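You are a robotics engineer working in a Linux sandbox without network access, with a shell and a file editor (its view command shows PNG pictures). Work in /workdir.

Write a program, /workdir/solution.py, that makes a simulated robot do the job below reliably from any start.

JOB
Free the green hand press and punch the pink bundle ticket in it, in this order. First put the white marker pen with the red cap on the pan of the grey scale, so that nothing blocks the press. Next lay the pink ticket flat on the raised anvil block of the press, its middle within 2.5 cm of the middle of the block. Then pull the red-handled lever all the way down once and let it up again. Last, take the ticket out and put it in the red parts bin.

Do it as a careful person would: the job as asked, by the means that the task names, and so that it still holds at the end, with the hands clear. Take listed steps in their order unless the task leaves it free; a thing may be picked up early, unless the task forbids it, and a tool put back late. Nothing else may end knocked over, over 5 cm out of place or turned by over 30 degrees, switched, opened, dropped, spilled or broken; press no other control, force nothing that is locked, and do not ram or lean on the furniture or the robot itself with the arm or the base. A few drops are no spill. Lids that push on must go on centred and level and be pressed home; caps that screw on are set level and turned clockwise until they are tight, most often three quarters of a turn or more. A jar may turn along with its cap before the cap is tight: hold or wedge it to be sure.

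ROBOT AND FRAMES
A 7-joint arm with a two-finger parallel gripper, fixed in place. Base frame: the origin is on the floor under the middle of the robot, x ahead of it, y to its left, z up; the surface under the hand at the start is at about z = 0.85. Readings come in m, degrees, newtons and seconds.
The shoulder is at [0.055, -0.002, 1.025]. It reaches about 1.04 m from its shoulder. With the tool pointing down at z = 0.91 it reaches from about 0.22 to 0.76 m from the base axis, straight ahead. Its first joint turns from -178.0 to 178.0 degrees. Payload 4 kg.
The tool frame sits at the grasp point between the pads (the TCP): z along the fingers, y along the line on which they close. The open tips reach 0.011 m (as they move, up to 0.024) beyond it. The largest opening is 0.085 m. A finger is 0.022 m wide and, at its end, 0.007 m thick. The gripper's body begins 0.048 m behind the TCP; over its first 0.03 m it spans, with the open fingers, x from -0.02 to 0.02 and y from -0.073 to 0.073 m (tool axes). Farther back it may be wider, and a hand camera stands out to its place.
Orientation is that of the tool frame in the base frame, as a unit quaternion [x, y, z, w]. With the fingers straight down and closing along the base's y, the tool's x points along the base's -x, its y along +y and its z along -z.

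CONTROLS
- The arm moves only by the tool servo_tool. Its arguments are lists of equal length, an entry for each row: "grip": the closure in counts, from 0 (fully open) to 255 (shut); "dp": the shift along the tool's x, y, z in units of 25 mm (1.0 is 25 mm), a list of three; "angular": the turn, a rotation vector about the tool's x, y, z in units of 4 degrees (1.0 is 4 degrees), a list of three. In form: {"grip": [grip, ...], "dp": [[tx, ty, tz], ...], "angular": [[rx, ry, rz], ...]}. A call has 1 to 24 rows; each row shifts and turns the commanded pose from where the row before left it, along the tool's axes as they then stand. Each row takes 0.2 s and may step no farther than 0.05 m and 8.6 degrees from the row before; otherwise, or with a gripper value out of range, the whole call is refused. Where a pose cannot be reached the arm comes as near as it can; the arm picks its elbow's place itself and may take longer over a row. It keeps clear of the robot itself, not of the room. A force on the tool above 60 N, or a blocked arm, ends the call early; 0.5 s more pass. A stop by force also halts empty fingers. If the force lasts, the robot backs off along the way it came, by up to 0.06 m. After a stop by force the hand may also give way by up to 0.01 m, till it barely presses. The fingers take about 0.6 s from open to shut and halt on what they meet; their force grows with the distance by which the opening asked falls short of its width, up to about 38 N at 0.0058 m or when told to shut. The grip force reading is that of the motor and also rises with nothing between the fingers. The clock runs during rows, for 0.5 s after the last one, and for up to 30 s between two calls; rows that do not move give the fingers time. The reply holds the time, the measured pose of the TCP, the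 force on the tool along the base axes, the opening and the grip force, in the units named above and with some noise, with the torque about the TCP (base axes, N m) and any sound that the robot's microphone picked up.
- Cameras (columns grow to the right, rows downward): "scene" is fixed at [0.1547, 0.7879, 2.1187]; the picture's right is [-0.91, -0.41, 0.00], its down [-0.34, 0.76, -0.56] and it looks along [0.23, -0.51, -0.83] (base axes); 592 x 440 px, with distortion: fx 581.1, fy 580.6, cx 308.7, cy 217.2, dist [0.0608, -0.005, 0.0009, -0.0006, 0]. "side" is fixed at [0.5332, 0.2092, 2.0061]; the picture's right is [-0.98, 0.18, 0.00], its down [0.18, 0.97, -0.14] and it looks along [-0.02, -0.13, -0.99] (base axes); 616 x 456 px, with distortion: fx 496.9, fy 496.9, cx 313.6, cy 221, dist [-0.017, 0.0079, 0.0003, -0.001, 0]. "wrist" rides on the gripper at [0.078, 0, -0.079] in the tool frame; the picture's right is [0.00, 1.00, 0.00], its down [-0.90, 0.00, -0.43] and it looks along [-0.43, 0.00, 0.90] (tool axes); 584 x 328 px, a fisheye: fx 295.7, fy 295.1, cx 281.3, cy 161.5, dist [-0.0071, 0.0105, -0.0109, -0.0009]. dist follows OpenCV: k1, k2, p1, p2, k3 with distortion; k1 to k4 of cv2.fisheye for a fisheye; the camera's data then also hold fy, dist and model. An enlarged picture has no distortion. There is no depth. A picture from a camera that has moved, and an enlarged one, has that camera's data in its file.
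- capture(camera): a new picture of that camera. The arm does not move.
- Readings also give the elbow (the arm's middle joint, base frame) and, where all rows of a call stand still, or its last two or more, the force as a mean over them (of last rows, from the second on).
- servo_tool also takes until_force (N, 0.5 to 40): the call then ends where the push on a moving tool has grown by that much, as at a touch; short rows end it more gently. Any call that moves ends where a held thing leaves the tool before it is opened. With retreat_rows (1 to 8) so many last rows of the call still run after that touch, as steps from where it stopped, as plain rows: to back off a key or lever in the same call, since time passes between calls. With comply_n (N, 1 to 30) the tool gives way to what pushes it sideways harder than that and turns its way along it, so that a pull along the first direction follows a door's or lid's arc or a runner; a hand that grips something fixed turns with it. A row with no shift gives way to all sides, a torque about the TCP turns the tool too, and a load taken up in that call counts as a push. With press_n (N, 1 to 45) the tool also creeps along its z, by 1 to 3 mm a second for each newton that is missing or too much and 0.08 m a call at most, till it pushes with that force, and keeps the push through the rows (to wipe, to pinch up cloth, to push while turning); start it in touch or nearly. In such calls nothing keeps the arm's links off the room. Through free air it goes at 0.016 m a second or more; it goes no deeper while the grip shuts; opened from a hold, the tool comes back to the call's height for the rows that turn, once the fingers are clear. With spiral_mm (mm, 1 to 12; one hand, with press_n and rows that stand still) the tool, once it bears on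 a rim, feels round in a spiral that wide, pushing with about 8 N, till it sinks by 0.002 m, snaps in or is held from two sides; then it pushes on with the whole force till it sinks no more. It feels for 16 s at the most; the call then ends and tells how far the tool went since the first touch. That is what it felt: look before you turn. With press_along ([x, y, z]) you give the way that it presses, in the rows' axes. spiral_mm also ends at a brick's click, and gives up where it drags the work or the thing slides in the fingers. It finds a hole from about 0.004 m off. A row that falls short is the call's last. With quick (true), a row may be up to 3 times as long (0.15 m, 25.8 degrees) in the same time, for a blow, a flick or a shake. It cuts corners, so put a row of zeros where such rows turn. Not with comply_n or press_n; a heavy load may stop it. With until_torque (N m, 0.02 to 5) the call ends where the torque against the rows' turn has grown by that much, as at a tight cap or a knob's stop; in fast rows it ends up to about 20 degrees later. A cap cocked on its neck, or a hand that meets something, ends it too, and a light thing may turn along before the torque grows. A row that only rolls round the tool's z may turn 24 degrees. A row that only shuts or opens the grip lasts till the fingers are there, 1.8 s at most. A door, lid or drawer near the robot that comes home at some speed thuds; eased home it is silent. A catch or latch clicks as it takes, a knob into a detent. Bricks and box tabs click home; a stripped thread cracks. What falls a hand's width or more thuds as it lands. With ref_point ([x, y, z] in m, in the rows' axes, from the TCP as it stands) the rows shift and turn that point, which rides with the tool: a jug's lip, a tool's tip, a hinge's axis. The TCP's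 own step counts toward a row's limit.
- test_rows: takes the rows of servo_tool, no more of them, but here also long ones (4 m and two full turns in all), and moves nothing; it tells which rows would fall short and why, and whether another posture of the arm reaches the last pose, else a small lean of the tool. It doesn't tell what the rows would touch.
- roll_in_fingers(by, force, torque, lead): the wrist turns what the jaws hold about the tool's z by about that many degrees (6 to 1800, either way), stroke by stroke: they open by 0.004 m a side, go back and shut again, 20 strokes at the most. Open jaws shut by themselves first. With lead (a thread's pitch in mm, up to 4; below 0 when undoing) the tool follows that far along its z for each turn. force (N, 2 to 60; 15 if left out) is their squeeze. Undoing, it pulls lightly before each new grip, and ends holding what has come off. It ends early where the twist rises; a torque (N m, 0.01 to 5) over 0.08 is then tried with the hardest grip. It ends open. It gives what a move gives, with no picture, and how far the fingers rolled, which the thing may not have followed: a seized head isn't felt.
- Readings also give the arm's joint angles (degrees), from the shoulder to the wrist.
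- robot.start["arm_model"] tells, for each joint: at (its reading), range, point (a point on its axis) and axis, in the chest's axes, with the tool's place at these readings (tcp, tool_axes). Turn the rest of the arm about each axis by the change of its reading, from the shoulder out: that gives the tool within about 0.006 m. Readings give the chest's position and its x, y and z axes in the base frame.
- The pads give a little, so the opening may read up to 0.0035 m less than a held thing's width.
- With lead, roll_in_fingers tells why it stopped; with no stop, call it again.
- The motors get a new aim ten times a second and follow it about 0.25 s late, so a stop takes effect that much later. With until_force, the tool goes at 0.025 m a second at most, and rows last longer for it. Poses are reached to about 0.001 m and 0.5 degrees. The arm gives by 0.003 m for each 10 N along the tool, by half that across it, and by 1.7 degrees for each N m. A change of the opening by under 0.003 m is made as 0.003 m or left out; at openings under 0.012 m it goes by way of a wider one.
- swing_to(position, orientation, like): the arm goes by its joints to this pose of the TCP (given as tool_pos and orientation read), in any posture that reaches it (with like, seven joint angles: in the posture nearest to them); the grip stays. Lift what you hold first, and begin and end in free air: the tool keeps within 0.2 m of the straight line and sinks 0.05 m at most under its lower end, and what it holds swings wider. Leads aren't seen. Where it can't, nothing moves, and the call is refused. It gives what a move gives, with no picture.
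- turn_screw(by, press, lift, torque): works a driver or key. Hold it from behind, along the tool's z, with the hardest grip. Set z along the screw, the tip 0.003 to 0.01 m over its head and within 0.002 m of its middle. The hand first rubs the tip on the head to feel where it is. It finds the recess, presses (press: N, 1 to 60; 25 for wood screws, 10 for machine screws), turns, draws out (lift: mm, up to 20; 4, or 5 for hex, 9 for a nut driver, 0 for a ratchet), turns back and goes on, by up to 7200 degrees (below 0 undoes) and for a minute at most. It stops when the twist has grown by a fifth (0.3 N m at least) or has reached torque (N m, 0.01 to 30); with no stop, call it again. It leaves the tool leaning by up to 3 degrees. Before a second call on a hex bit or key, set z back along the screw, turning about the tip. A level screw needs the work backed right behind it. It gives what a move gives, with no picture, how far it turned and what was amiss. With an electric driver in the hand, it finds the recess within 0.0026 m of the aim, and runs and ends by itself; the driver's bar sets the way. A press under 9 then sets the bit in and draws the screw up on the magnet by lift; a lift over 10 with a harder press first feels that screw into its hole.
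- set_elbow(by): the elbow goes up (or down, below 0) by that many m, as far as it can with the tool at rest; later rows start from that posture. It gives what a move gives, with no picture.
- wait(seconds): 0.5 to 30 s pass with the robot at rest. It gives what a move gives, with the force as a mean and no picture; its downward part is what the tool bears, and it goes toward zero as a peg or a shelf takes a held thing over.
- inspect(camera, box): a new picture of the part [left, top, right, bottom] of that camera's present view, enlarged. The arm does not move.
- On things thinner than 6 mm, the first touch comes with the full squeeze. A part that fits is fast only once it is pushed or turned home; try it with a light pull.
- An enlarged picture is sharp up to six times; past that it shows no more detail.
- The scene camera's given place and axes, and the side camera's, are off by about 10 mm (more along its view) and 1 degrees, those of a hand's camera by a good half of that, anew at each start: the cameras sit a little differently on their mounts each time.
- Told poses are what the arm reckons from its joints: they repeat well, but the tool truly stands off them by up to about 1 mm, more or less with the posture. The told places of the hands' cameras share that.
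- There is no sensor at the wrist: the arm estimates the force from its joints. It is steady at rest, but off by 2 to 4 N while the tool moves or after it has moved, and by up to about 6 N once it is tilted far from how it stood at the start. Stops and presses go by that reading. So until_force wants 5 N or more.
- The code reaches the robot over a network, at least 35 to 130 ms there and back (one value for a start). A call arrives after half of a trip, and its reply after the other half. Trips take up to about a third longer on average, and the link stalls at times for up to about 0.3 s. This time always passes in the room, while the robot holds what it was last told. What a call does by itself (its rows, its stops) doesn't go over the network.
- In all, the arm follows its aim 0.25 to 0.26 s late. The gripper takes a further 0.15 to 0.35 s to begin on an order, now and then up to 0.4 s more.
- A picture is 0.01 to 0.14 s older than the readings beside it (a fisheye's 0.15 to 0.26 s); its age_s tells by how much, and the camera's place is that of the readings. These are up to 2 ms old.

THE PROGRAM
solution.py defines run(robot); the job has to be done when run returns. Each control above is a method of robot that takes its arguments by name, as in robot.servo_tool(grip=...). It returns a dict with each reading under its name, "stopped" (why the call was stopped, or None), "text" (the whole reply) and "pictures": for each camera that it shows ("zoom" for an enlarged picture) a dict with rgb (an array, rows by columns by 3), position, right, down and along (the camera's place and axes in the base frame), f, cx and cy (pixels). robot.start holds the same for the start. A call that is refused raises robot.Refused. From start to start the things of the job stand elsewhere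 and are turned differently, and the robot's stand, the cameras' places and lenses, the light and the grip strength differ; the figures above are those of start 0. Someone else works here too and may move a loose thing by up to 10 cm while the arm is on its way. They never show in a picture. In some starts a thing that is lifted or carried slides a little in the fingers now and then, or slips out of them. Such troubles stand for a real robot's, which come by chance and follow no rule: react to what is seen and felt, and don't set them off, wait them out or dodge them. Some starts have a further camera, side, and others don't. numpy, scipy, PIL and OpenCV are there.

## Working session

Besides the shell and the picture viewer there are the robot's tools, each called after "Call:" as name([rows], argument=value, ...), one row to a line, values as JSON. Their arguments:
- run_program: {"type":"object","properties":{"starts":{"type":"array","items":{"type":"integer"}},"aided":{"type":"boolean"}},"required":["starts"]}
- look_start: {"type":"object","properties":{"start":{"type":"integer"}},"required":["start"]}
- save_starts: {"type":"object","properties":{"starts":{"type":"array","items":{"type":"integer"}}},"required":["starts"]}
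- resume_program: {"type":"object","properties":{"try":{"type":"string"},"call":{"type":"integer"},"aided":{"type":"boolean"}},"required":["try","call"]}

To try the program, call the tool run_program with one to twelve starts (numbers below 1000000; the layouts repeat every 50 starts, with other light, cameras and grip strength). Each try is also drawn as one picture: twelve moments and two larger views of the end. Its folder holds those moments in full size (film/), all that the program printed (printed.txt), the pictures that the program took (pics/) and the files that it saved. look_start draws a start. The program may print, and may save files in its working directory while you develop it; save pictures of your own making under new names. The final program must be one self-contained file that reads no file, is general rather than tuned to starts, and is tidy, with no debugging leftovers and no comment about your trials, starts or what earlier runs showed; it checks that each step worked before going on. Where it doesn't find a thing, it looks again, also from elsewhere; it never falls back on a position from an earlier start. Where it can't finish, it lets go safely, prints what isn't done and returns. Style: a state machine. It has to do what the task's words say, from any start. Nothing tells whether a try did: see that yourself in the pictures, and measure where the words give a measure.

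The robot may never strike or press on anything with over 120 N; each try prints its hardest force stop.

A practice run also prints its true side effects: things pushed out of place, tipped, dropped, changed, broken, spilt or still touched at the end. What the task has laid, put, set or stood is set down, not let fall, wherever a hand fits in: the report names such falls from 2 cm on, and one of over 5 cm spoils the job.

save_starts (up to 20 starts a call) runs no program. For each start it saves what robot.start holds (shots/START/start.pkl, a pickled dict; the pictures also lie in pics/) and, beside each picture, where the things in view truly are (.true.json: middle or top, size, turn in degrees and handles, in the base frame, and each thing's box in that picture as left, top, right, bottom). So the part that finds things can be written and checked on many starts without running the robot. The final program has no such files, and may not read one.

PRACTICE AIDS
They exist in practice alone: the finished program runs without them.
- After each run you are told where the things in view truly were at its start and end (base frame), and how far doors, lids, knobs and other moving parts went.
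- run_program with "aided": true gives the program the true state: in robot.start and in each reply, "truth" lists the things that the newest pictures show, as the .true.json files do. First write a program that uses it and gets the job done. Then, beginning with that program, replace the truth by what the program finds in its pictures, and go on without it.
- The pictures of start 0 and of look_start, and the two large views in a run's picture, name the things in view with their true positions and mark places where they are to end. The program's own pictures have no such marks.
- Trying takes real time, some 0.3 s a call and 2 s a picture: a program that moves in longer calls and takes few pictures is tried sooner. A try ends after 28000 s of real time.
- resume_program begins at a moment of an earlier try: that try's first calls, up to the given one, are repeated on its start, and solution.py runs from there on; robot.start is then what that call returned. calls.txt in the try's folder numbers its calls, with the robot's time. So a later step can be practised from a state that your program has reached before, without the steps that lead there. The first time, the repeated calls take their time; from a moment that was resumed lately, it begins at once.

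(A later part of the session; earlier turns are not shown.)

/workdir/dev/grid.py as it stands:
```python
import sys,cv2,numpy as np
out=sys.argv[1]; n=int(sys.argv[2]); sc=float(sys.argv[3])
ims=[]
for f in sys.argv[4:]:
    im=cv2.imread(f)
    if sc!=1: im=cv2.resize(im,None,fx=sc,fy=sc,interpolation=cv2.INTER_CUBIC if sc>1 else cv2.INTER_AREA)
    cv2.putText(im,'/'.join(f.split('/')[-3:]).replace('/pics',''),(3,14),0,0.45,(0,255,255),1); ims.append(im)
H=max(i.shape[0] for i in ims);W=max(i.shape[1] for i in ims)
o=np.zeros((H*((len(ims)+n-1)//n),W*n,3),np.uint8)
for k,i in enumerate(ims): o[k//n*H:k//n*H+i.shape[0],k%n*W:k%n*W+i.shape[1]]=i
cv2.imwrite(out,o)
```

```bash
cd /workdir; grep -h "^lever" runs/012_start{1,3,16,28}/log.txt | cut -c1-80; tail -32 runs/012_start23/log.txt | head -12 | cut -c1-250; grep -c swing runs/012_start23/calls.txt; tail -30 runs/012_start23/calls.txt | head -20 | tr '\n' ';'
```

```text
lever 55.2287 53.984 [ 7.  -3.4  6.1] None True
lever 56.2287 54.8269 [ 8.5 -1.7  8.1] None False
lever 57.2287 54.8498 [10.  -1.9 18.1] None False
lever up -0.2089 [ 1.8 -2.4 -3.5]
lever 54.99 54.0351 [ 7.4 -4.4 11.1] None True
lever 55.99 54.8808 [ 5.9 -6.  12.3] None False
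lever 56.99 54.9442 [ 8.5 -5.4 21. ] None False
lever up -0.152 [ 3.9 -2.1  4.8]
lever 56.4338 54.0452 [ 5.7 -5.7 17.1] None True
lever 57.4338 54.8889 [ 5.6 -6.4 17.4] None False
lever 58.4338 54.9344 [ 2.6 -6.5 23.3] None False
lever up -0.1618 [2.2 1.1 5.5]
lever 56.3325 54.0933 [ 7.6  6.6 14.5] None True
lever 57.3325 54.8187 [ 8.4  6.1 16.4] None False
lever 58.3325 54.8312 [10.1  6.1 22.3] None False
lever up -0.1815 [ 2.9  2.6 -3.6]
TROUBLE -1 is not a number from 0 to 255
STATE RECOVER
  TRUE recover t 232.7 w 0.0853 q [-98  36 -20  63   8  87 140] pen [-150 -361   26] -46/54 | ticket [  46 -344    5] 266/180 | bin [  59 -391   63] -4/0 | scale [-165 -360    9] 270/0 | tab [-165 -160    2] -90/0
TROUBLE -1 is not a number from 0 to 255
STATE RECOVER
  TRUE recover t 232.7 w 0.0853 q [-98  36 -20  63   8  87 140] pen [-150 -361   26] -46/54 | ticket [  46 -344    5] 266/180 | bin [  59 -391   63] -4/0 | scale [-165 -360    9] 270/0 | tab [-165 -160    2] -90/0
TROUBLE -1 is not a number from 0 to 255
STATE RECOVER
  TRUE recover t 232.7 w 0.0853 q [-98  36 -20  63   8  87 140] pen [-150 -361   26] -46/54 | ticket [  46 -344    5] 266/180 | bin [  59 -391   63] -4/0 | scale [-165 -360    9] 270/0 | tab [-165 -160    2] -90/0
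TROUBLE -1 is not a number from 0 to 255
STATE RECOVER
  TRUE recover t 232.7 w 0.0853 q [-98  36 -20  63   8  87 140] pen [-150 -361   26] -46/54 | ticket [  46 -344    5] 266/180 | bin [  59 -391   63] -4/0 | scale [-165 -360    9] 270/0 | tab [-165 -160    2] -90/0
46
108 195.8 s swing_to;109 198.2 s swing_to;110 199.7 s servo_tool;111 201.5 s servo_tool;112 204.9 s servo_tool;113 205.7 s servo_tool;114 206.9 s servo_tool;115 208.7 s servo_tool;116 208.8 s capture;117 215.2 s swing_to;118 217.7 s swing_to;119 220.2 s swing_to;120 220.3 s capture;121 221.7 s servo_tool;122 223.4 s servo_tool;123 226.7 s swing_to;124 229.7 s swing_to;125 232.7 s swing_to;126 232.8 s capture;127 241.0 s capture;
```

```bash
cd /workdir; ls runs/012_start11/pics | grep png | tr '\n' ' '; python3 dev/grid.py dev/m1.png 3 1 $(ls runs/012_start3/pics/*wrist.png | sed -n '2,9p;11p;14,20p')
```

```text
000_scene.png 000_side.png 000_wrist.png 011_wrist.png 019_wrist.png 023_wrist.png 028_wrist.png 034_scene.png 039_wrist.png 046_wrist.png 053_wrist.png 057_wrist.png 064_wrist.png 073_wrist.png 083_wrist.png 092_wrist.png 101_wrist.png 110_wrist.png 120_wrist.png 129_wrist.png 138_wrist.png 147_wrist.png 159_scene.png 174_wrist.png 186_scene.png 196_wrist.png 208_scene.png 214_wrist.png 218_wrist.png 224_wrist.png 225_scene.png 
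```

View /workdir/dev/m1.png

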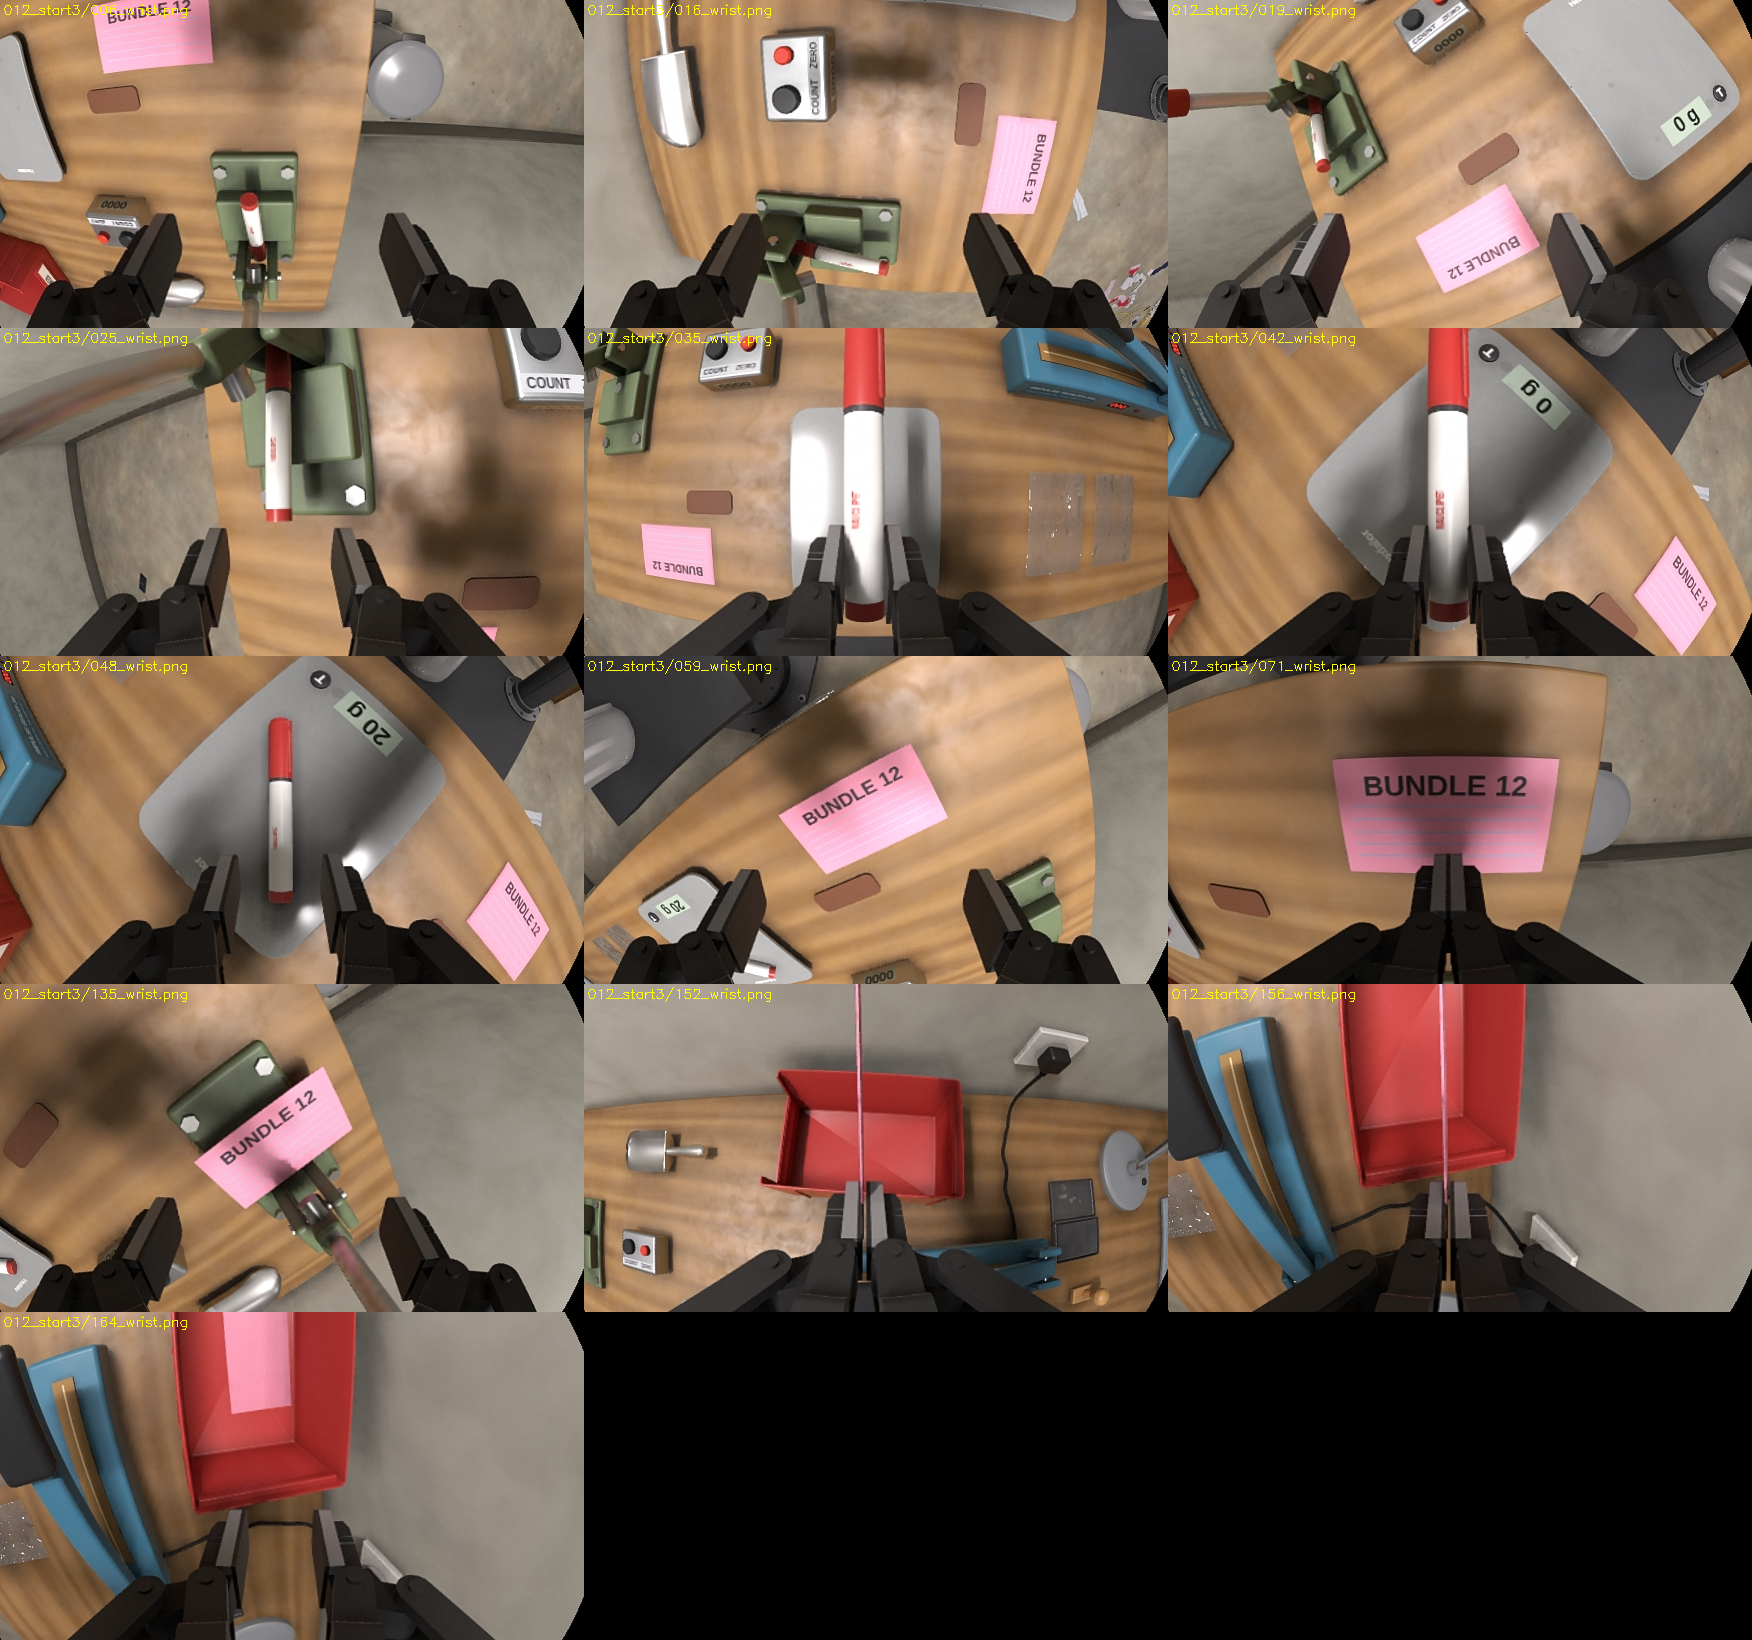

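```bash
cd /workdir && ls . src dev runs | head -100 && wc -l src/* && cat src/10_base.py src/20_arm.py
```

```text
.:
dev
pics
runs
shots
solution.py
src
start0

dev:
allmock.sh
bt.sh
cam.py
e1.py
e2.py
e3.py
e4.py
e5.py
e6.py
e7.py
grid.py
head.py
kin.py
lib.py
m1.png
m2.png
mock.py
mont.py
t1.py
t2.py
t3.py
t4.py
t5.py
t6.py
t7.py
t8.py
tab.py

runs:
003_start0
004_start0
005_start0
006_start0
007_start0
008_start0
009_start0
010_start4
011_start16
011_start4
012_start1
012_start11
012_start16
012_start18
012_start2
012_start23
012_start26
012_start28
012_start3
012_start7

src:
10_base.py
20_arm.py
30_truth.py
40_slide.py
50_job.py
  114 src/10_base.py
  289 src/20_arm.py
   62 src/30_truth.py
   77 src/40_slide.py
  443 src/50_job.py
  985 total
"""Frees the hand press, punches the bundle ticket in it and puts the ticket in the bin.

Poses are 4x4 matrices in the robot's base frame, lengths are in metres and angles in degrees.
The press frame has its origin on the bench under the die, x toward the back of the press,
y to its left and z up.
"""
import cv2
import numpy as np
from scipy import ndimage
from scipy.optimize import least_squares
from scipy.spatial.transform import Rotation

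BENCH_Z = 0.85
FULL_OPENING = 0.085
X, Y, Z = np.eye(3)

# Shapes of the things, each in its own frame; a block is (lowest corner, highest corner).
PRESS_BASE = (-0.095, -0.05, 0.0), (0.095, 0.05, 0.016)
PRESS_ANVIL = (-0.051, -0.045, 0.0), (0.019, 0.045, 0.040)
PRESS_CHEEKS = (0.022, -0.027, 0.0), (0.078, 0.027, 0.096)
ANVIL_TOP = PRESS_ANVIL[1][2]
ANVIL_MIDDLE = np.mean(PRESS_ANVIL, axis=0)[:2]
LEVER_PIVOT = np.array([0.045, 0.0, 0.075])
LEVER_REST, LEVER_TRAVEL, LEVER_LENGTH, LEVER_GRIP = 67.6, 55.0, 0.28, 0.245
HANDLE_RADIUS = 0.0135
PEN_HALF, PEN_RADIUS = 0.0675, 0.009
TICKET_HALF = np.array([0.038, 0.0635])
TICKET_THICKNESS = 0.002
SCALE_BODY = (-0.11, -0.085, 0.0), (0.11, 0.085, 0.018)
PAN_MIDDLE, PAN_HALF = np.array([0.018, 0.0, 0.018]), 0.07
BIN_HALF, BIN_HEIGHT, BIN_FLOOR = np.array([0.1175, 0.075]), 0.125, 0.004


class Trouble(Exception):
    """A step did not work out."""


# ---------------------------------------------------------------- geometry

def unit(vector):
    vector = np.asarray(vector, float)
    return vector / np.linalg.norm(vector, axis=-1, keepdims=True)


def shift(*offset):
    matrix = np.eye(4)
    matrix[:3, 3] = np.ravel(offset)
    return matrix


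def turn(axis, degrees):
    matrix = np.eye(4)
    matrix[:3, :3] = Rotation.from_rotvec(np.multiply(axis, degrees), degrees=True).as_matrix()
    return matrix


def frame(position, z, x):
    """The pose at `position` with this z axis and an x axis as near to `x` as can be."""
    z = unit(z)
    x = unit(x - z * np.dot(x, z))
    matrix = shift(position)
    matrix[:3, :3] = np.column_stack([x, np.cross(z, x), z])
    return matrix


def level(x, y, yaw, z=BENCH_Z):
    return shift(x, y, z) @ turn(Z, yaw)


def yaw_of(pose):
    return np.degrees(np.arctan2(pose[1, 0], pose[0, 0]))


def wrap(angle, period=180.0):
    return (angle + period / 2) % period - period / 2


def inv(pose):
    return np.linalg.inv(pose)


def carry(pose, points):
    return np.asarray(points, float) @ np.swapaxes(pose[..., :3, :3], -1, -2) + (
        pose[:3, 3] if pose.ndim == 2 else pose[..., None, :3, 3])


def gap(a, b):
    """Distance and angle between two poses."""
    angle = Rotation.from_matrix(a[:3, :3].T @ b[:3, :3]).magnitude()
    return np.linalg.norm(a[:3, 3] - b[:3, 3]), np.degrees(angle)


def blend(a, b, share):
    spin = Rotation.from_matrix(a[:3, :3].T @ b[:3, :3]).as_rotvec(degrees=True)
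    pose = a @ turn(spin, share)
    pose[:3, 3] += share * (b[:3, 3] - a[:3, 3])
    return pose


def subdivide(poses, step, degrees):
    """Poses along the given ones, the first left out, none too far from the one before."""
    fine = []
    for a, b in zip(poses, poses[1:]):
        distance, angle = gap(a, b)
        count = max(1, int(np.ceil(max(distance / step, angle / degrees))))
        fine += [blend(a, b, (i + 1) / count) for i in range(count)]
    return fine


def lever_pose(pulled):
    """Frame of the lever in the press frame: origin on the pivot, x along the lever."""
    return shift(LEVER_PIVOT) @ turn(Y, LEVER_REST - pulled - 180)


# ---------------------------------------------------------------- the arm and the room round it

def fingertip(opening):
    """How far the fingertips reach beyond the TCP."""
    return np.sqrt(0.057 ** 2 - (opening / 2 - 0.005) ** 2) - 0.0325


def finger_balls(opening):
    """Balls (x, y, z, radius in the tool frame) that cover the two fingers."""
    bend = np.radians(46 * (1 - opening / FULL_OPENING))
    knuckle = np.array([0.0216 + 0.0315 * np.cos(bend) + 0.0038 * np.sin(bend),
                        0.0315 * np.sin(bend) - 0.0038 * np.cos(bend) - 0.0836])
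    tip, half = fingertip(opening), opening / 2
    joint = np.array([half + 0.016, tip - 0.046])
    balls = [(x, half + 0.004, tip - 0.004, 0.004) for x in (-0.007, 0.007)]
    balls += [(x, half + 0.005, tip - 0.02, 0.005) for x in (-0.007, 0.007)]
    balls += [(0, *place, 0.018) for place in (joint, knuckle, (joint + knuckle) / 2)]
    return np.vstack([balls, np.multiply(balls, (1, -1, 1, 1))])


WRIST_BALLS = np.array([
    (0, 0, -0.085, 0.04), (0, 0, -0.125, 0.04), (0, 0, -0.17, 0.045), (0, 0, -0.22, 0.046),
    (0, 0, -0.27, 0.05), (0, 0, -0.31, 0.06), (0.084, 0, -0.091, 0.022), (0.06, 0, -0.115, 0.012),
    (0.066, -0.025, -0.158, 0.024), (0.066, 0.025, -0.158, 0.024), (-0.052, 0, -0.125, 0.03)])


def hand_balls(opening):
    return np.vstack([finger_balls(opening), WRIST_BALLS])


class Room:
    """Blocks that the robot has to keep off."""

    def __init__(self, blocks):
        self.blocks = [(inv(pose @ shift(np.mean(block, axis=0))), np.ptp(block, axis=0) / 2)
                       for pose, block in blocks]

    def clearance(self, centres, radii):
        """Least free distance of each set of balls."""
        least = np.inf
        for into, half in self.blocks:
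            beyond = np.abs(carry(into, centres)) - half
            distance = (np.linalg.norm(np.maximum(beyond, 0), axis=-1)
                        + np.minimum(beyond.max(axis=-1), 0))
            least = np.minimum(least, (distance - radii).min(axis=-1))
        return least

    def hand_clearance(self, tools, balls):
        return self.clearance(carry(np.asarray(tools), balls[:, :3]), balls[:, 3])


class Kinematics:
    """The arm's chain; every method takes many postures at once."""

    def __init__(self, start):
        model, chest = start["arm_model"], shift(start["chest position"])
        chest[:3, :3] = np.transpose(start["chest axes"])
        self.zero, self.limits = np.array(model["at"]), np.array(model["range"])
        self.points = carry(chest, model["point"])
        self.axes = unit(model["axis"] @ chest[:3, :3].T)
        self.tool = chest @ frame(model["tcp"], model["tool_axes"][2], model["tool_axes"][0])

    def forward(self, joints):
        """Tool poses, and a point on and the direction of each joint's axis."""
        angles = np.radians(joints - self.zero)
        link = np.tile(np.eye(4), (len(joints), 1, 1))
        points, axes = [], []
        for angle, point, axis in zip(angles.T, self.points, self.axes):
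            points.append(link[:, :3, :3] @ point + link[:, :3, 3])
            axes.append(link[:, :3, :3] @ axis)
            step = np.tile(np.eye(4), (len(joints), 1, 1))
            step[:, :3, :3] = Rotation.from_rotvec(np.outer(angle, axis)).as_matrix()
            step[:, :3, 3] = point - step[:, :3, :3] @ point
            link = link @ step
        return link @ self.tool, np.stack(points, 1), np.stack(axes, 1)

    def solve(self, goals, joints, rounds, centring=0.0):
        """Postures near `joints` that reach the goals, and by how much each one misses."""
        middle, half = self.limits.mean(axis=1), np.ptp(self.limits, axis=1) / 2
        for left in range(rounds, 0, -1):
            tools, points, axes = self.forward(joints)
            spin = Rotation.from_matrix(goals[:, :3, :3] @ tools[:, :3, :3].swapaxes(1, 2))
            error = np.hstack([goals[:, :3, 3] - tools[:, :3, 3], 0.3 * spin.as_rotvec()])
            slopes = np.dstack([np.cross(axes, tools[:, None, :3, 3] - points), 0.3 * axes])
            jacobian = slopes.swapaxes(1, 2)
            inverse = slopes @ np.linalg.inv(jacobian @ slopes + 2e-4 * np.eye(6))
            wish = -centring * (left > 6) * ((joints - middle) / half)[..., None] ** 5
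            change = (wish + inverse @ (error[..., None] - jacobian @ wish))[..., 0]
            change *= 0.4 / np.maximum(0.4, np.abs(change).max(axis=1, keepdims=True))
            joints = np.clip(joints + np.degrees(change), *self.limits.T)
        return joints, np.linalg.norm(error, axis=1)

    def margin(self, joints):
        return np.minimum(joints - self.limits[:, 0], self.limits[:, 1] - joints).min(axis=-1)

    def clearance(self, joints, room, balls=None):
        """Free distance of the upper arm and forearm, and of the hand if its balls are given."""
        tools, points, _ = self.forward(joints)
        shares = np.linspace(0.25, 1, 4)[:, None]
        links = [points[:, None, a] + shares * (points[:, None, b] - points[:, None, a])
                 for a, b in ((1, 3), (3, 5))]
        least = room.clearance(np.hstack(links), 0.06)
        return least if balls is None else np.minimum(least, room.hand_clearance(tools, balls))


class Dropped(Trouble):
    """What the fingers held has left them."""


class Arm:
    """Moves the hand: short ways in rows, long ways by swings along a checked route."""

    def __init__(self, robot):
        self.robot = robot
        self.chain = Kinematics(robot.start)
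        self.shoulder = self.chain.points[1]
        self.random = np.random.default_rng(0)
        self.reading = robot.start
        self.aim = self.pose
        self.opening = min(self.width, FULL_OPENING)
        self.load = None

    @property
    def pose(self):
        pose = shift(self.reading["tool_pos"])
        pose[:3, :3] = Rotation.from_quat(self.reading["orientation"]).as_matrix()
        return pose

    @property
    def joints(self):
        return np.array(self.reading["joint angles"], float)

    @property
    def force(self):
        return np.array(self.reading["wrist_force"], float)

    @property
    def width(self):
        return self.reading["grip_width"]

    def balls(self):
        hand = hand_balls(np.clip(self.width, 0, FULL_OPENING))
        return hand if self.load is None else np.vstack([hand, self.load])

    def _servo(self, poses, openings, **options):
        """Sends one row for each pose; tells whether the rows were cut short."""
        for first in range(0, len(poses), 24):
            part = poses[first:first + 24]
            steps = [inv(a) @ b for a, b in zip([self.aim] + part, part)]
            self.reading = self.robot.servo_tool(
                grip=[round(255 * (1 - o / FULL_OPENING)) for o in openings[first:first + 24]],
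                dp=[(s[:3, 3] / 0.025).tolist() for s in steps],
                angular=[(Rotation.from_matrix(s[:3, :3]).as_rotvec(degrees=True) / 4).tolist()
                         for s in steps], **options)
            self.aim = self.pose if self.reading["stopped"] else part[-1]
            if self.reading["stopped"]:
                self._mind_load()
                return True
        return False

    def _mind_load(self):
        if self.load is not None and "left the tool" in (self.reading["stopped"] or ""):
            self.load = None
            raise Dropped("it slipped out of the fingers")

    def follow(self, poses, step=0.03, degrees=7.0, settle=0, **options):
        """Goes along the poses in rows; tells whether something stopped it."""
        rows = [self.aim] * settle + subdivide([self.aim, *poses], step, degrees)
        return self._servo(rows, [self.opening] * len(rows), **options)

    def move(self, pose, step=0.03, slack=0.004):
        """Goes straight through free air, and makes sure that it gets there."""
        for _ in range(3):
            stopped = self.follow([pose], step)
            distance, angle = gap(self.pose, pose)
            if not stopped and distance < 0.0015 and angle < 1:
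                return
            self.aim = self.pose
            if np.linalg.norm(self.force) > 25:
                break
        if distance > slack or angle > 500 * slack:
            raise Trouble("the hand did not get where it was sent")

    def touch(self, pose, force=5.0):
        """Creeps toward the pose; tells whether it met something."""
        return self.follow([pose], step=0.003, until_force=force)

    def grip(self, opening, rows=2):
        """Sets the opening, evenly over that many rows."""
        openings = np.linspace(self.opening, opening, rows + 1)[1:] if rows > 2 else [opening] * 2
        self.opening = opening
        self._servo([self.aim] * len(openings), list(openings))

    def choose(self, routines, room, balls, preferences=0.0, enough=0.02):
        """Picks the best of several hand paths (lists of poses); gives its index and first posture.

        A path is good if the hand and arm stay clear, and the joints off their limits.
        """
        paths = [np.array([r[0]] + subdivide(r, 0.03, 10)) for r in routines]
        free = np.array([room.hand_clearance(path, balls).min() for path in paths])
        merit = 3 * np.minimum(free, enough) / enough + preferences
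        best = [i for i in np.argsort(-merit)[:24] if free[i] > -0.003]
        if not best:
            raise Trouble("there is no room for the hand")
        seeds = max(20, 300 // len(best))
        owner = np.repeat(best, seeds)
        goals = np.array([paths[i][0] for i in owner])
        joints = self.random.uniform((-30, 10, -50, 50, -130, -90, -150),
                                     (30, 70, 50, 120, 130, 110, 150), (len(owner), 7))
        wrists = carry(goals, [(0, 0, -0.31)])[:, 0]
        joints[:, 0] += np.degrees(np.arctan2(wrists[:, 1], wrists[:, 0]))
        joints[::seeds] = self.joints
        first, miss = self.chain.solve(goals, joints, 32, centring=0.4)
        joints, margin, clear = first, np.inf, np.inf
        for share in np.linspace(0, 1, 9):
            goals = np.array([paths[i][round(share * (len(paths[i]) - 1))] for i in owner])
            joints, error = self.chain.solve(goals, joints, 4)
            miss = np.maximum(miss, error)
            margin = np.minimum(margin, self.chain.margin(joints))
            clear = np.minimum(clear, self.chain.clearance(joints, room))
        score = (merit[owner] + 2 * np.sqrt(np.minimum(margin, 25) / 25)
                 + 2 * np.minimum(clear, 0.05) / 0.05
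                 - np.abs(first - self.joints).max(axis=1) / 250
                 - np.abs(first[:, 2]) / 150 - np.abs(first[:, 4]) / 250)
        score[(miss > 0.001) | (margin < 3) | (clear < 0)] = -np.inf
        pick = np.argmax(score)
        if np.isinf(score[pick]):
            raise Trouble("the arm does not reach there")
        return owner[pick], first[pick]

    def _route(self, goal, room):
        """Postures to swing through so that the arm keeps clear on its way to `goal`."""
        start, balls = self.joints, self.balls()
        ends = self.chain.clearance(np.array([start, goal]), room, balls) - 0.003

        def passable(a, b, need_a, need_b):
            shares = np.linspace(0, 1, 25)
            ways = a[:, None] + shares[:, None] * (b - a)[:, None]
            turned = shares * np.abs(b - a).max(axis=1, keepdims=True)
            need = np.minimum(need_a + 0.0007 * turned, need_b + 0.0007 * turned[:, ::-1])
            free = self.chain.clearance(ways.reshape(-1, 7), room, balls).reshape(need.shape)
            return (free >= np.minimum(need, 0.045)).all(axis=1)

        if passable(start[None], goal[None], *ends)[0]:
            return [goal]
        for spread in (12, 20, 30, 45):
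            vias = start + self.random.uniform(0, 1, (500, 1)) * (goal - start)
            vias = vias + self.random.normal(0, spread, vias.shape) - (0, spread / 2, 0, 0, 0, 0, 0)
            vias = vias[(self.chain.margin(vias) > 10)
                        & (self.chain.clearance(vias, room, balls) > 0.06)]
            detour = np.linalg.norm(vias - start, axis=1) + np.linalg.norm(vias - goal, axis=1)
            vias = vias[np.argsort(detour)[:120]]
            if not len(vias):
                continue
            outward = passable(np.tile(start, (len(vias), 1)), vias, ends[0], 1)
            onward = passable(vias, np.tile(goal, (len(vias), 1)), 1, ends[1])
            if (outward & onward).any():
                return [vias[outward & onward][0], goal]
            pairs = np.array([(a, b) for a in vias[outward][:8] for b in vias[onward][:8]])
            if len(pairs):
                linked = pairs[passable(pairs[:, 0], pairs[:, 1], 1, 1)]
                if len(linked):
                    return [*linked[0], goal]
        raise Trouble("there is no clear way there")

    def travel(self, goal, room):
        """Swings to a posture."""
        for _ in range(4):
            try:
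                for via in self._route(goal, room):
                    pieces = int(np.abs(via - self.joints).max() // 50) + 1
                    for joints in np.linspace(self.joints, via, pieces + 1)[1:]:
                        self._swing(joints)
                return
            except self.robot.Refused:
                self.follow([shift(0.04 * Z) @ self.pose])
        raise Trouble("the arm would not swing there")

    def _swing(self, joints):
        pose = self.chain.forward(joints[None])[0][0]
        self.reading = self.robot.swing_to(
            position=pose[:3, 3].tolist(), like=joints.tolist(),
            orientation=Rotation.from_matrix(pose[:3, :3]).as_quat().tolist())
        self.aim = self.pose
        self._mind_load()
        if self.reading["stopped"]:
            raise Trouble("a swing was stopped: " + self.reading["stopped"])
```

```bash
cd /workdir && cat src/30_truth.py src/40_slide.py; cat dev/bt.sh dev/cam.py dev/grid.py
```

```text
from collections import Counter
from enum import Enum, auto
from itertools import product
import pickle
np.set_printoptions(precision=1, suppress=True, linewidth=200)
PEN_ENDS = np.array([(-PEN_HALF, 0, 0), (PEN_HALF, 0, 0)])
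PEN_BALLS = np.array([(x, 0, 0, PEN_RADIUS) for x in np.linspace(-0.06, 0.06, 7)])
TICKET_BALLS = np.array([(x, y, 0, 0.001) for x in np.linspace(-1, 1, 3) * TICKET_HALF[0] for y in np.linspace(-1, 1, 5) * TICKET_HALF[1]])
import sys
LOG = None if 'mock' in sys.argv[0] or sys.argv[0].startswith('/tmp') else open('log.txt', 'w')
def log(*a): print(*[round(float(x), 4) if isinstance(x, (float, np.floating)) else x for x in a], file=LOG, flush=True)
class TrueBench:
    left = 0.12; front = -0.335
    def __init__(s, boxes): s.room = Room(boxes)
    def distance(s, x, y):
        return s.room.clearance(np.stack([x, y, x * 0], -1)[..., None, :], 0)
    def inside(s, p): return np.minimum(s.left - p[..., 1], p[..., 0] + 0.335)
class Eyes:
    def __init__(s, robot, arm):
        s.arm = arm; s.robot = robot; s.t = {}; s.n = 0; s.shots = []; s.note(robot.start)
        p = robot.start['pictures']['wrist']; tool = shift(robot.start['tool_pos']); tool[:3, :3] = Rotation.from_quat(robot.start['orientation']).as_matrix()
        s.mount = inv(tool) @ frame(p['position'], p['along'], p['right'])
    def note(s, r):
        t = r['truth']; t = t['things'] if isinstance(t, dict) else t
        s.t.update({k['name']: k for k in t}); r = s.r = {**s.arm.reading, **r}
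        s.shots.append({k: v for k, v in r.items()}); s.shots[-1]['known'] = dict(s.t); s.shots[-1]['why'] = sys._getframe(2).f_code.co_name + '/' + sys._getframe(3).f_code.co_name
        if not hasattr(s.robot, 'mock'): pickle.dump(s.shots[-1], open('shots.pkl', 'ab'))
    def wrist(s):
        s.note(s.robot.capture(camera='wrist')); s.show('wrist')
    def debug(s, why):
        s.note(s.robot.capture(camera='scene')); s.show(why)
    def show(s, why):
        P = inv(s.rough_press()); tool = shift(s.r['tool_pos']); tool[:3, :3] = Rotation.from_quat(s.r['orientation']).as_matrix(); out = []
        t = s.r['truth']; t = t['things'] if isinstance(t, dict) else t
        for k in t:
            if k['name'] in ('marker pen', 'bundle ticket', 'packed bin', 'bench scale', 'leather tab'):
                c = np.array(k['centre']); h = carry(inv(tool), c)
                out.append('%s %s %.0f/%s' % (k['name'].split()[1], np.round(carry(P, c) * 1000).astype(int), k['yaw'] + yaw_of(P), k.get('tilt')) + (' hand %s' % (h * 1000) if np.linalg.norm(h) < 0.08 and s.r['grip_width'] < 0.02 else ''))
            if k['name'] == 'snap press lever' and k['now'] > -54: out.append('lever %s' % k['now'])
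        log('  TRUE', why, 't', s.r['t'], 'w', s.r['grip_width'], 'q', np.round(s.r['joint angles']).astype(int), ' | '.join(out))
    def flat(s, n, dyaw, z=BENCH_Z): k = s.t[n]; return level(*k.get('centre', k.get('top'))[:2], k['yaw'] + dyaw, z)
    def rough_press(s): return s.flat('snap press anvil', 90)
    def rough_bin(s):
        if 'packed bin' not in s.t: return None
        return s.flat('packed bin', 90)
    def rough_scale(s):
        if 'bench scale' not in s.t: return s.rough_press() @ shift(-0.165, -0.36, 0)
        return s.flat('bench scale', 90)
    def rough_ticket(s): return s.flat('bundle ticket', 90, s.t['bundle ticket']['centre'][2])
    def rough_pen(s): return s.pen(None)
    def calibrate(s, views, press): return press
    def bench(s, views, press):
        boxes = [(np.eye(4), ((-.095, -.05, -1), (.095, .05, 1)))]
        for n in ('leather tab', 'tally counter', 'bench scale'):
            if n in s.t: a, b, _ = np.array(s.t[n]['size']) / 2; boxes.append((inv(press) @ s.flat(n, 0), ((-a, -b, -1), (a, b, 1))))
        return TrueBench(boxes)
    def pen(s, views, guess=None):
        k = s.t['marker pen']; p = level(*k['centre'][:2], k['yaw'], k['centre'][2]) @ turn(Y, k['tilt'])
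        return p @ turn(Z, 180) if guess is not None and p[:3, 0] @ guess[:3, 0] < 0 else p
    def scale(s, v, g): return s.rough_scale()
    def bin(s, v, g): return s.rough_bin()
    def ticket(s, v, g): return s.rough_ticket()
# ---------------------------------------------------------------- sliding the ticket

class SlidePlan:
    """Ways to slide the ticket round obstacles; a place is (x, y, yaw) in the press frame."""

    CELL = np.array([0.005, 0.005, 7.5])
    MOVES = [(x, y, 0) for x in (-1, 0, 1) for y in (-1, 0, 1) if x or y] + [(0, 0, -1), (0, 0, 1)]

    def __init__(self, bench, start, goal, shoulder):
        self.bench, self.goal = bench, np.array(goal)
        low = np.minimum(start, goal)[:2] - 0.16
        high = np.maximum(start, goal)[:2] + 0.16
        below = np.ceil((self.goal[:2] - low) / self.CELL[:2]).astype(int)
        self.origin = self.goal - self.CELL * (*below, 0)
        self.shape = (*np.ceil((high - self.origin[:2]) / self.CELL[:2]).astype(int), 24)
        places = self.origin + self.CELL * np.moveaxis(np.indices(self.shape), 0, -1)
        free = self.clearance(places)
        toll = 1 + (0.015 / (np.maximum(free, 0) + 0.003)) ** 2 + 4e4 * np.maximum(-free, 0)
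        toll += 300 * (bench.inside(places) < 0.012)
        toll[[0, -1]] = toll[:, [0, -1]] = np.inf
        far = np.linalg.norm(places[..., :2] - shoulder[:2], axis=-1) > UPRIGHT_REACH + 0.03
        self.tolls = {move: toll * (3 + 60 * far if move[2] else np.hypot(*move[:2]))
                      for move in self.MOVES}
        self.cost = np.full(self.shape, np.inf)
        self.cost[below[0], below[1], 0] = 0
        while True:
            before = self.cost.copy()
            for move in self.MOVES:
                onward = np.roll(self.cost, np.negative(move), (0, 1, 2))
                np.minimum(self.cost, onward + self.tolls[move], out=self.cost)
            if np.array_equal(before, self.cost):
                break

    def clearance(self, places):
        """Free distance round the ticket's outline at each place."""
        cos, sin = np.cos(np.radians(places[..., 2])), np.sin(np.radians(places[..., 2]))
        outline = [(x, y) for x in (-1, 1) for y in np.linspace(-1, 1, 13)]
        outline += [(x, y) for y in (-1, 1) for x in np.linspace(-0.75, 0.75, 7)]
        least = np.inf
        for x, y in outline * TICKET_HALF:
            least = np.minimum(least, self.bench.distance(places[..., 0] + cos * x - sin * y,
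                                                          places[..., 1] + sin * x + cos * y))
        return least

    def covers(self, place):
        cell = (place - self.origin)[:2] / self.CELL[:2]
        return np.all((cell > 8) & (cell < np.array(self.shape[:2]) - 9))

    def path(self, place):
        """Places from this one to the goal."""
        cell = np.round((place - self.origin) / self.CELL).astype(int)
        places = [place]
        while self.cost[tuple(cell % self.shape)] > 0:
            cell = cell + min(self.MOVES, key=lambda move: self.tolls[move][tuple(cell % self.shape)]
                              + self.cost[tuple((cell + move) % self.shape)])
            places.append(self.origin + self.CELL * cell)
        if len(places) == 1:
            places.append(self.origin + self.CELL * cell)
        return np.array(places)

    def next_stop(self, place):
        """The farthest place on the path that one straight, slipping drag can safely aim for."""
        path = self.path(place)
        narrowest = np.minimum.accumulate(self.clearance(path))
        shares = np.linspace(0.1, 1, 10)
        for index in range(len(path) - 1, 2, -1):
            change = path[index] - place
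            distance, angle = np.hypot(*change[:2]), abs(change[2])
            if angle > 24 or distance > (0.05 if angle > 4 else 0.13):
                continue
            free = self.clearance(place + shares[:, None] * change)
            stray = shares * (0.15 * distance + 0.0004 * angle)
            if free.min() > min(narrowest[index], 0.015) - 0.002 and np.all(free > stray - 0.002):
                return path[index]
        return path[min(2, len(path) - 1)]


cd /workdir; cat src/10_base.py src/20_arm.py src/30_truth.py src/40_slide.py src/50_job.py > /tmp/soltruth.py
import numpy as np, cv2, json
class Cam:
    def __init__(s,d):
        s.c=np.array(d['position'],float); R=np.array([d['right'],d['down'],d['along']],float)
        u,_,v=np.linalg.svd(R); s.R=u@v
        s.K=np.array([[d['f'],0,d['cx']],[0,d.get('fy',d['f']),d['cy']],[0,0,1.]])
        s.dist=np.array(d.get('dist',[0]*5),float); s.fish=d.get('model')=='fisheye'; s.rgb=d.get('rgb')
    def proj(s,P):
        P=np.asarray(P,float); q=(P-s.c)@s.R.T; x,y,z=q[...,0],q[...,1],q[...,2]
        if s.fish:
            r=np.hypot(x,y)+1e-12; t=np.arctan2(r,z); k=s.dist
            d=t*(1+k[0]*t**2+k[1]*t**4+k[2]*t**6+k[3]*t**8); a,b=x/r*d,y/r*d
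        else:
            a,b=x/z,y/z; r2=a*a+b*b; k=s.dist; g=1+k[0]*r2+k[1]*r2**2+k[4]*r2**3
            a,b=a*g+2*k[2]*a*b+k[3]*(r2+2*a*a), b*g+k[2]*(r2+2*b*b)+2*k[3]*a*b
        return np.stack([a*s.K[0,0]+s.K[0,2],b*s.K[1,1]+s.K[1,2]],-1)
    def ray(s,uv):
        uv=np.asarray(uv,float); sh=uv.shape[:-1]; p=uv.reshape(-1,1,2)
        n=(cv2.fisheye.undistortPoints(p,s.K,s.dist) if s.fish else cv2.undistortPoints(p,s.K,s.dist)).reshape(-1,2)
        d=np.c_[n,np.ones(len(n))]@s.R; d/=np.linalg.norm(d,axis=1,keepdims=True); return d.reshape(sh+(3,))
    def onz(s,uv,z):
        d=s.ray(uv); return s.c+d*((z-s.c[2])/d[...,2:3])
def load(path):
    d=json.load(open(path[:-4]+'.json')); d['rgb']=cv2.imread(path)[:,:,::-1].copy(); return Cam(d)
def ortho(cam,x0,x1,y0,y1,z,res):
    X,Y=np.meshgrid(np.arange(x0,x1,res),np.arange(y1,y0,-res)); uv=cam.proj(np.stack([X,Y,X*0+z],-1)).astype(np.float32)
    return cv2.remap(cam.rgb,uv[...,0],uv[...,1],cv2.INTER_LINEAR)
import sys,cv2,numpy as np
out=sys.argv[1]; n=int(sys.argv[2]); sc=float(sys.argv[3])
ims=[]
for f in sys.argv[4:]:
    im=cv2.imread(f)
    if sc!=1: im=cv2.resize(im,None,fx=sc,fy=sc,interpolation=cv2.INTER_CUBIC if sc>1 else cv2.INTER_AREA)
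    cv2.putText(im,'/'.join(f.split('/')[-3:]).replace('/pics',''),(3,14),0,0.45,(0,255,255),1); ims.append(im)
H=max(i.shape[0] for i in ims);W=max(i.shape[1] for i in ims)
o=np.zeros((H*((len(ims)+n-1)//n),W*n,3),np.uint8)
for k,i in enumerate(ims): o[k//n*H:k//n*H+i.shape[0],k%n*W:k%n*W+i.shape[1]]=i
cv2.imwrite(out,o)
```

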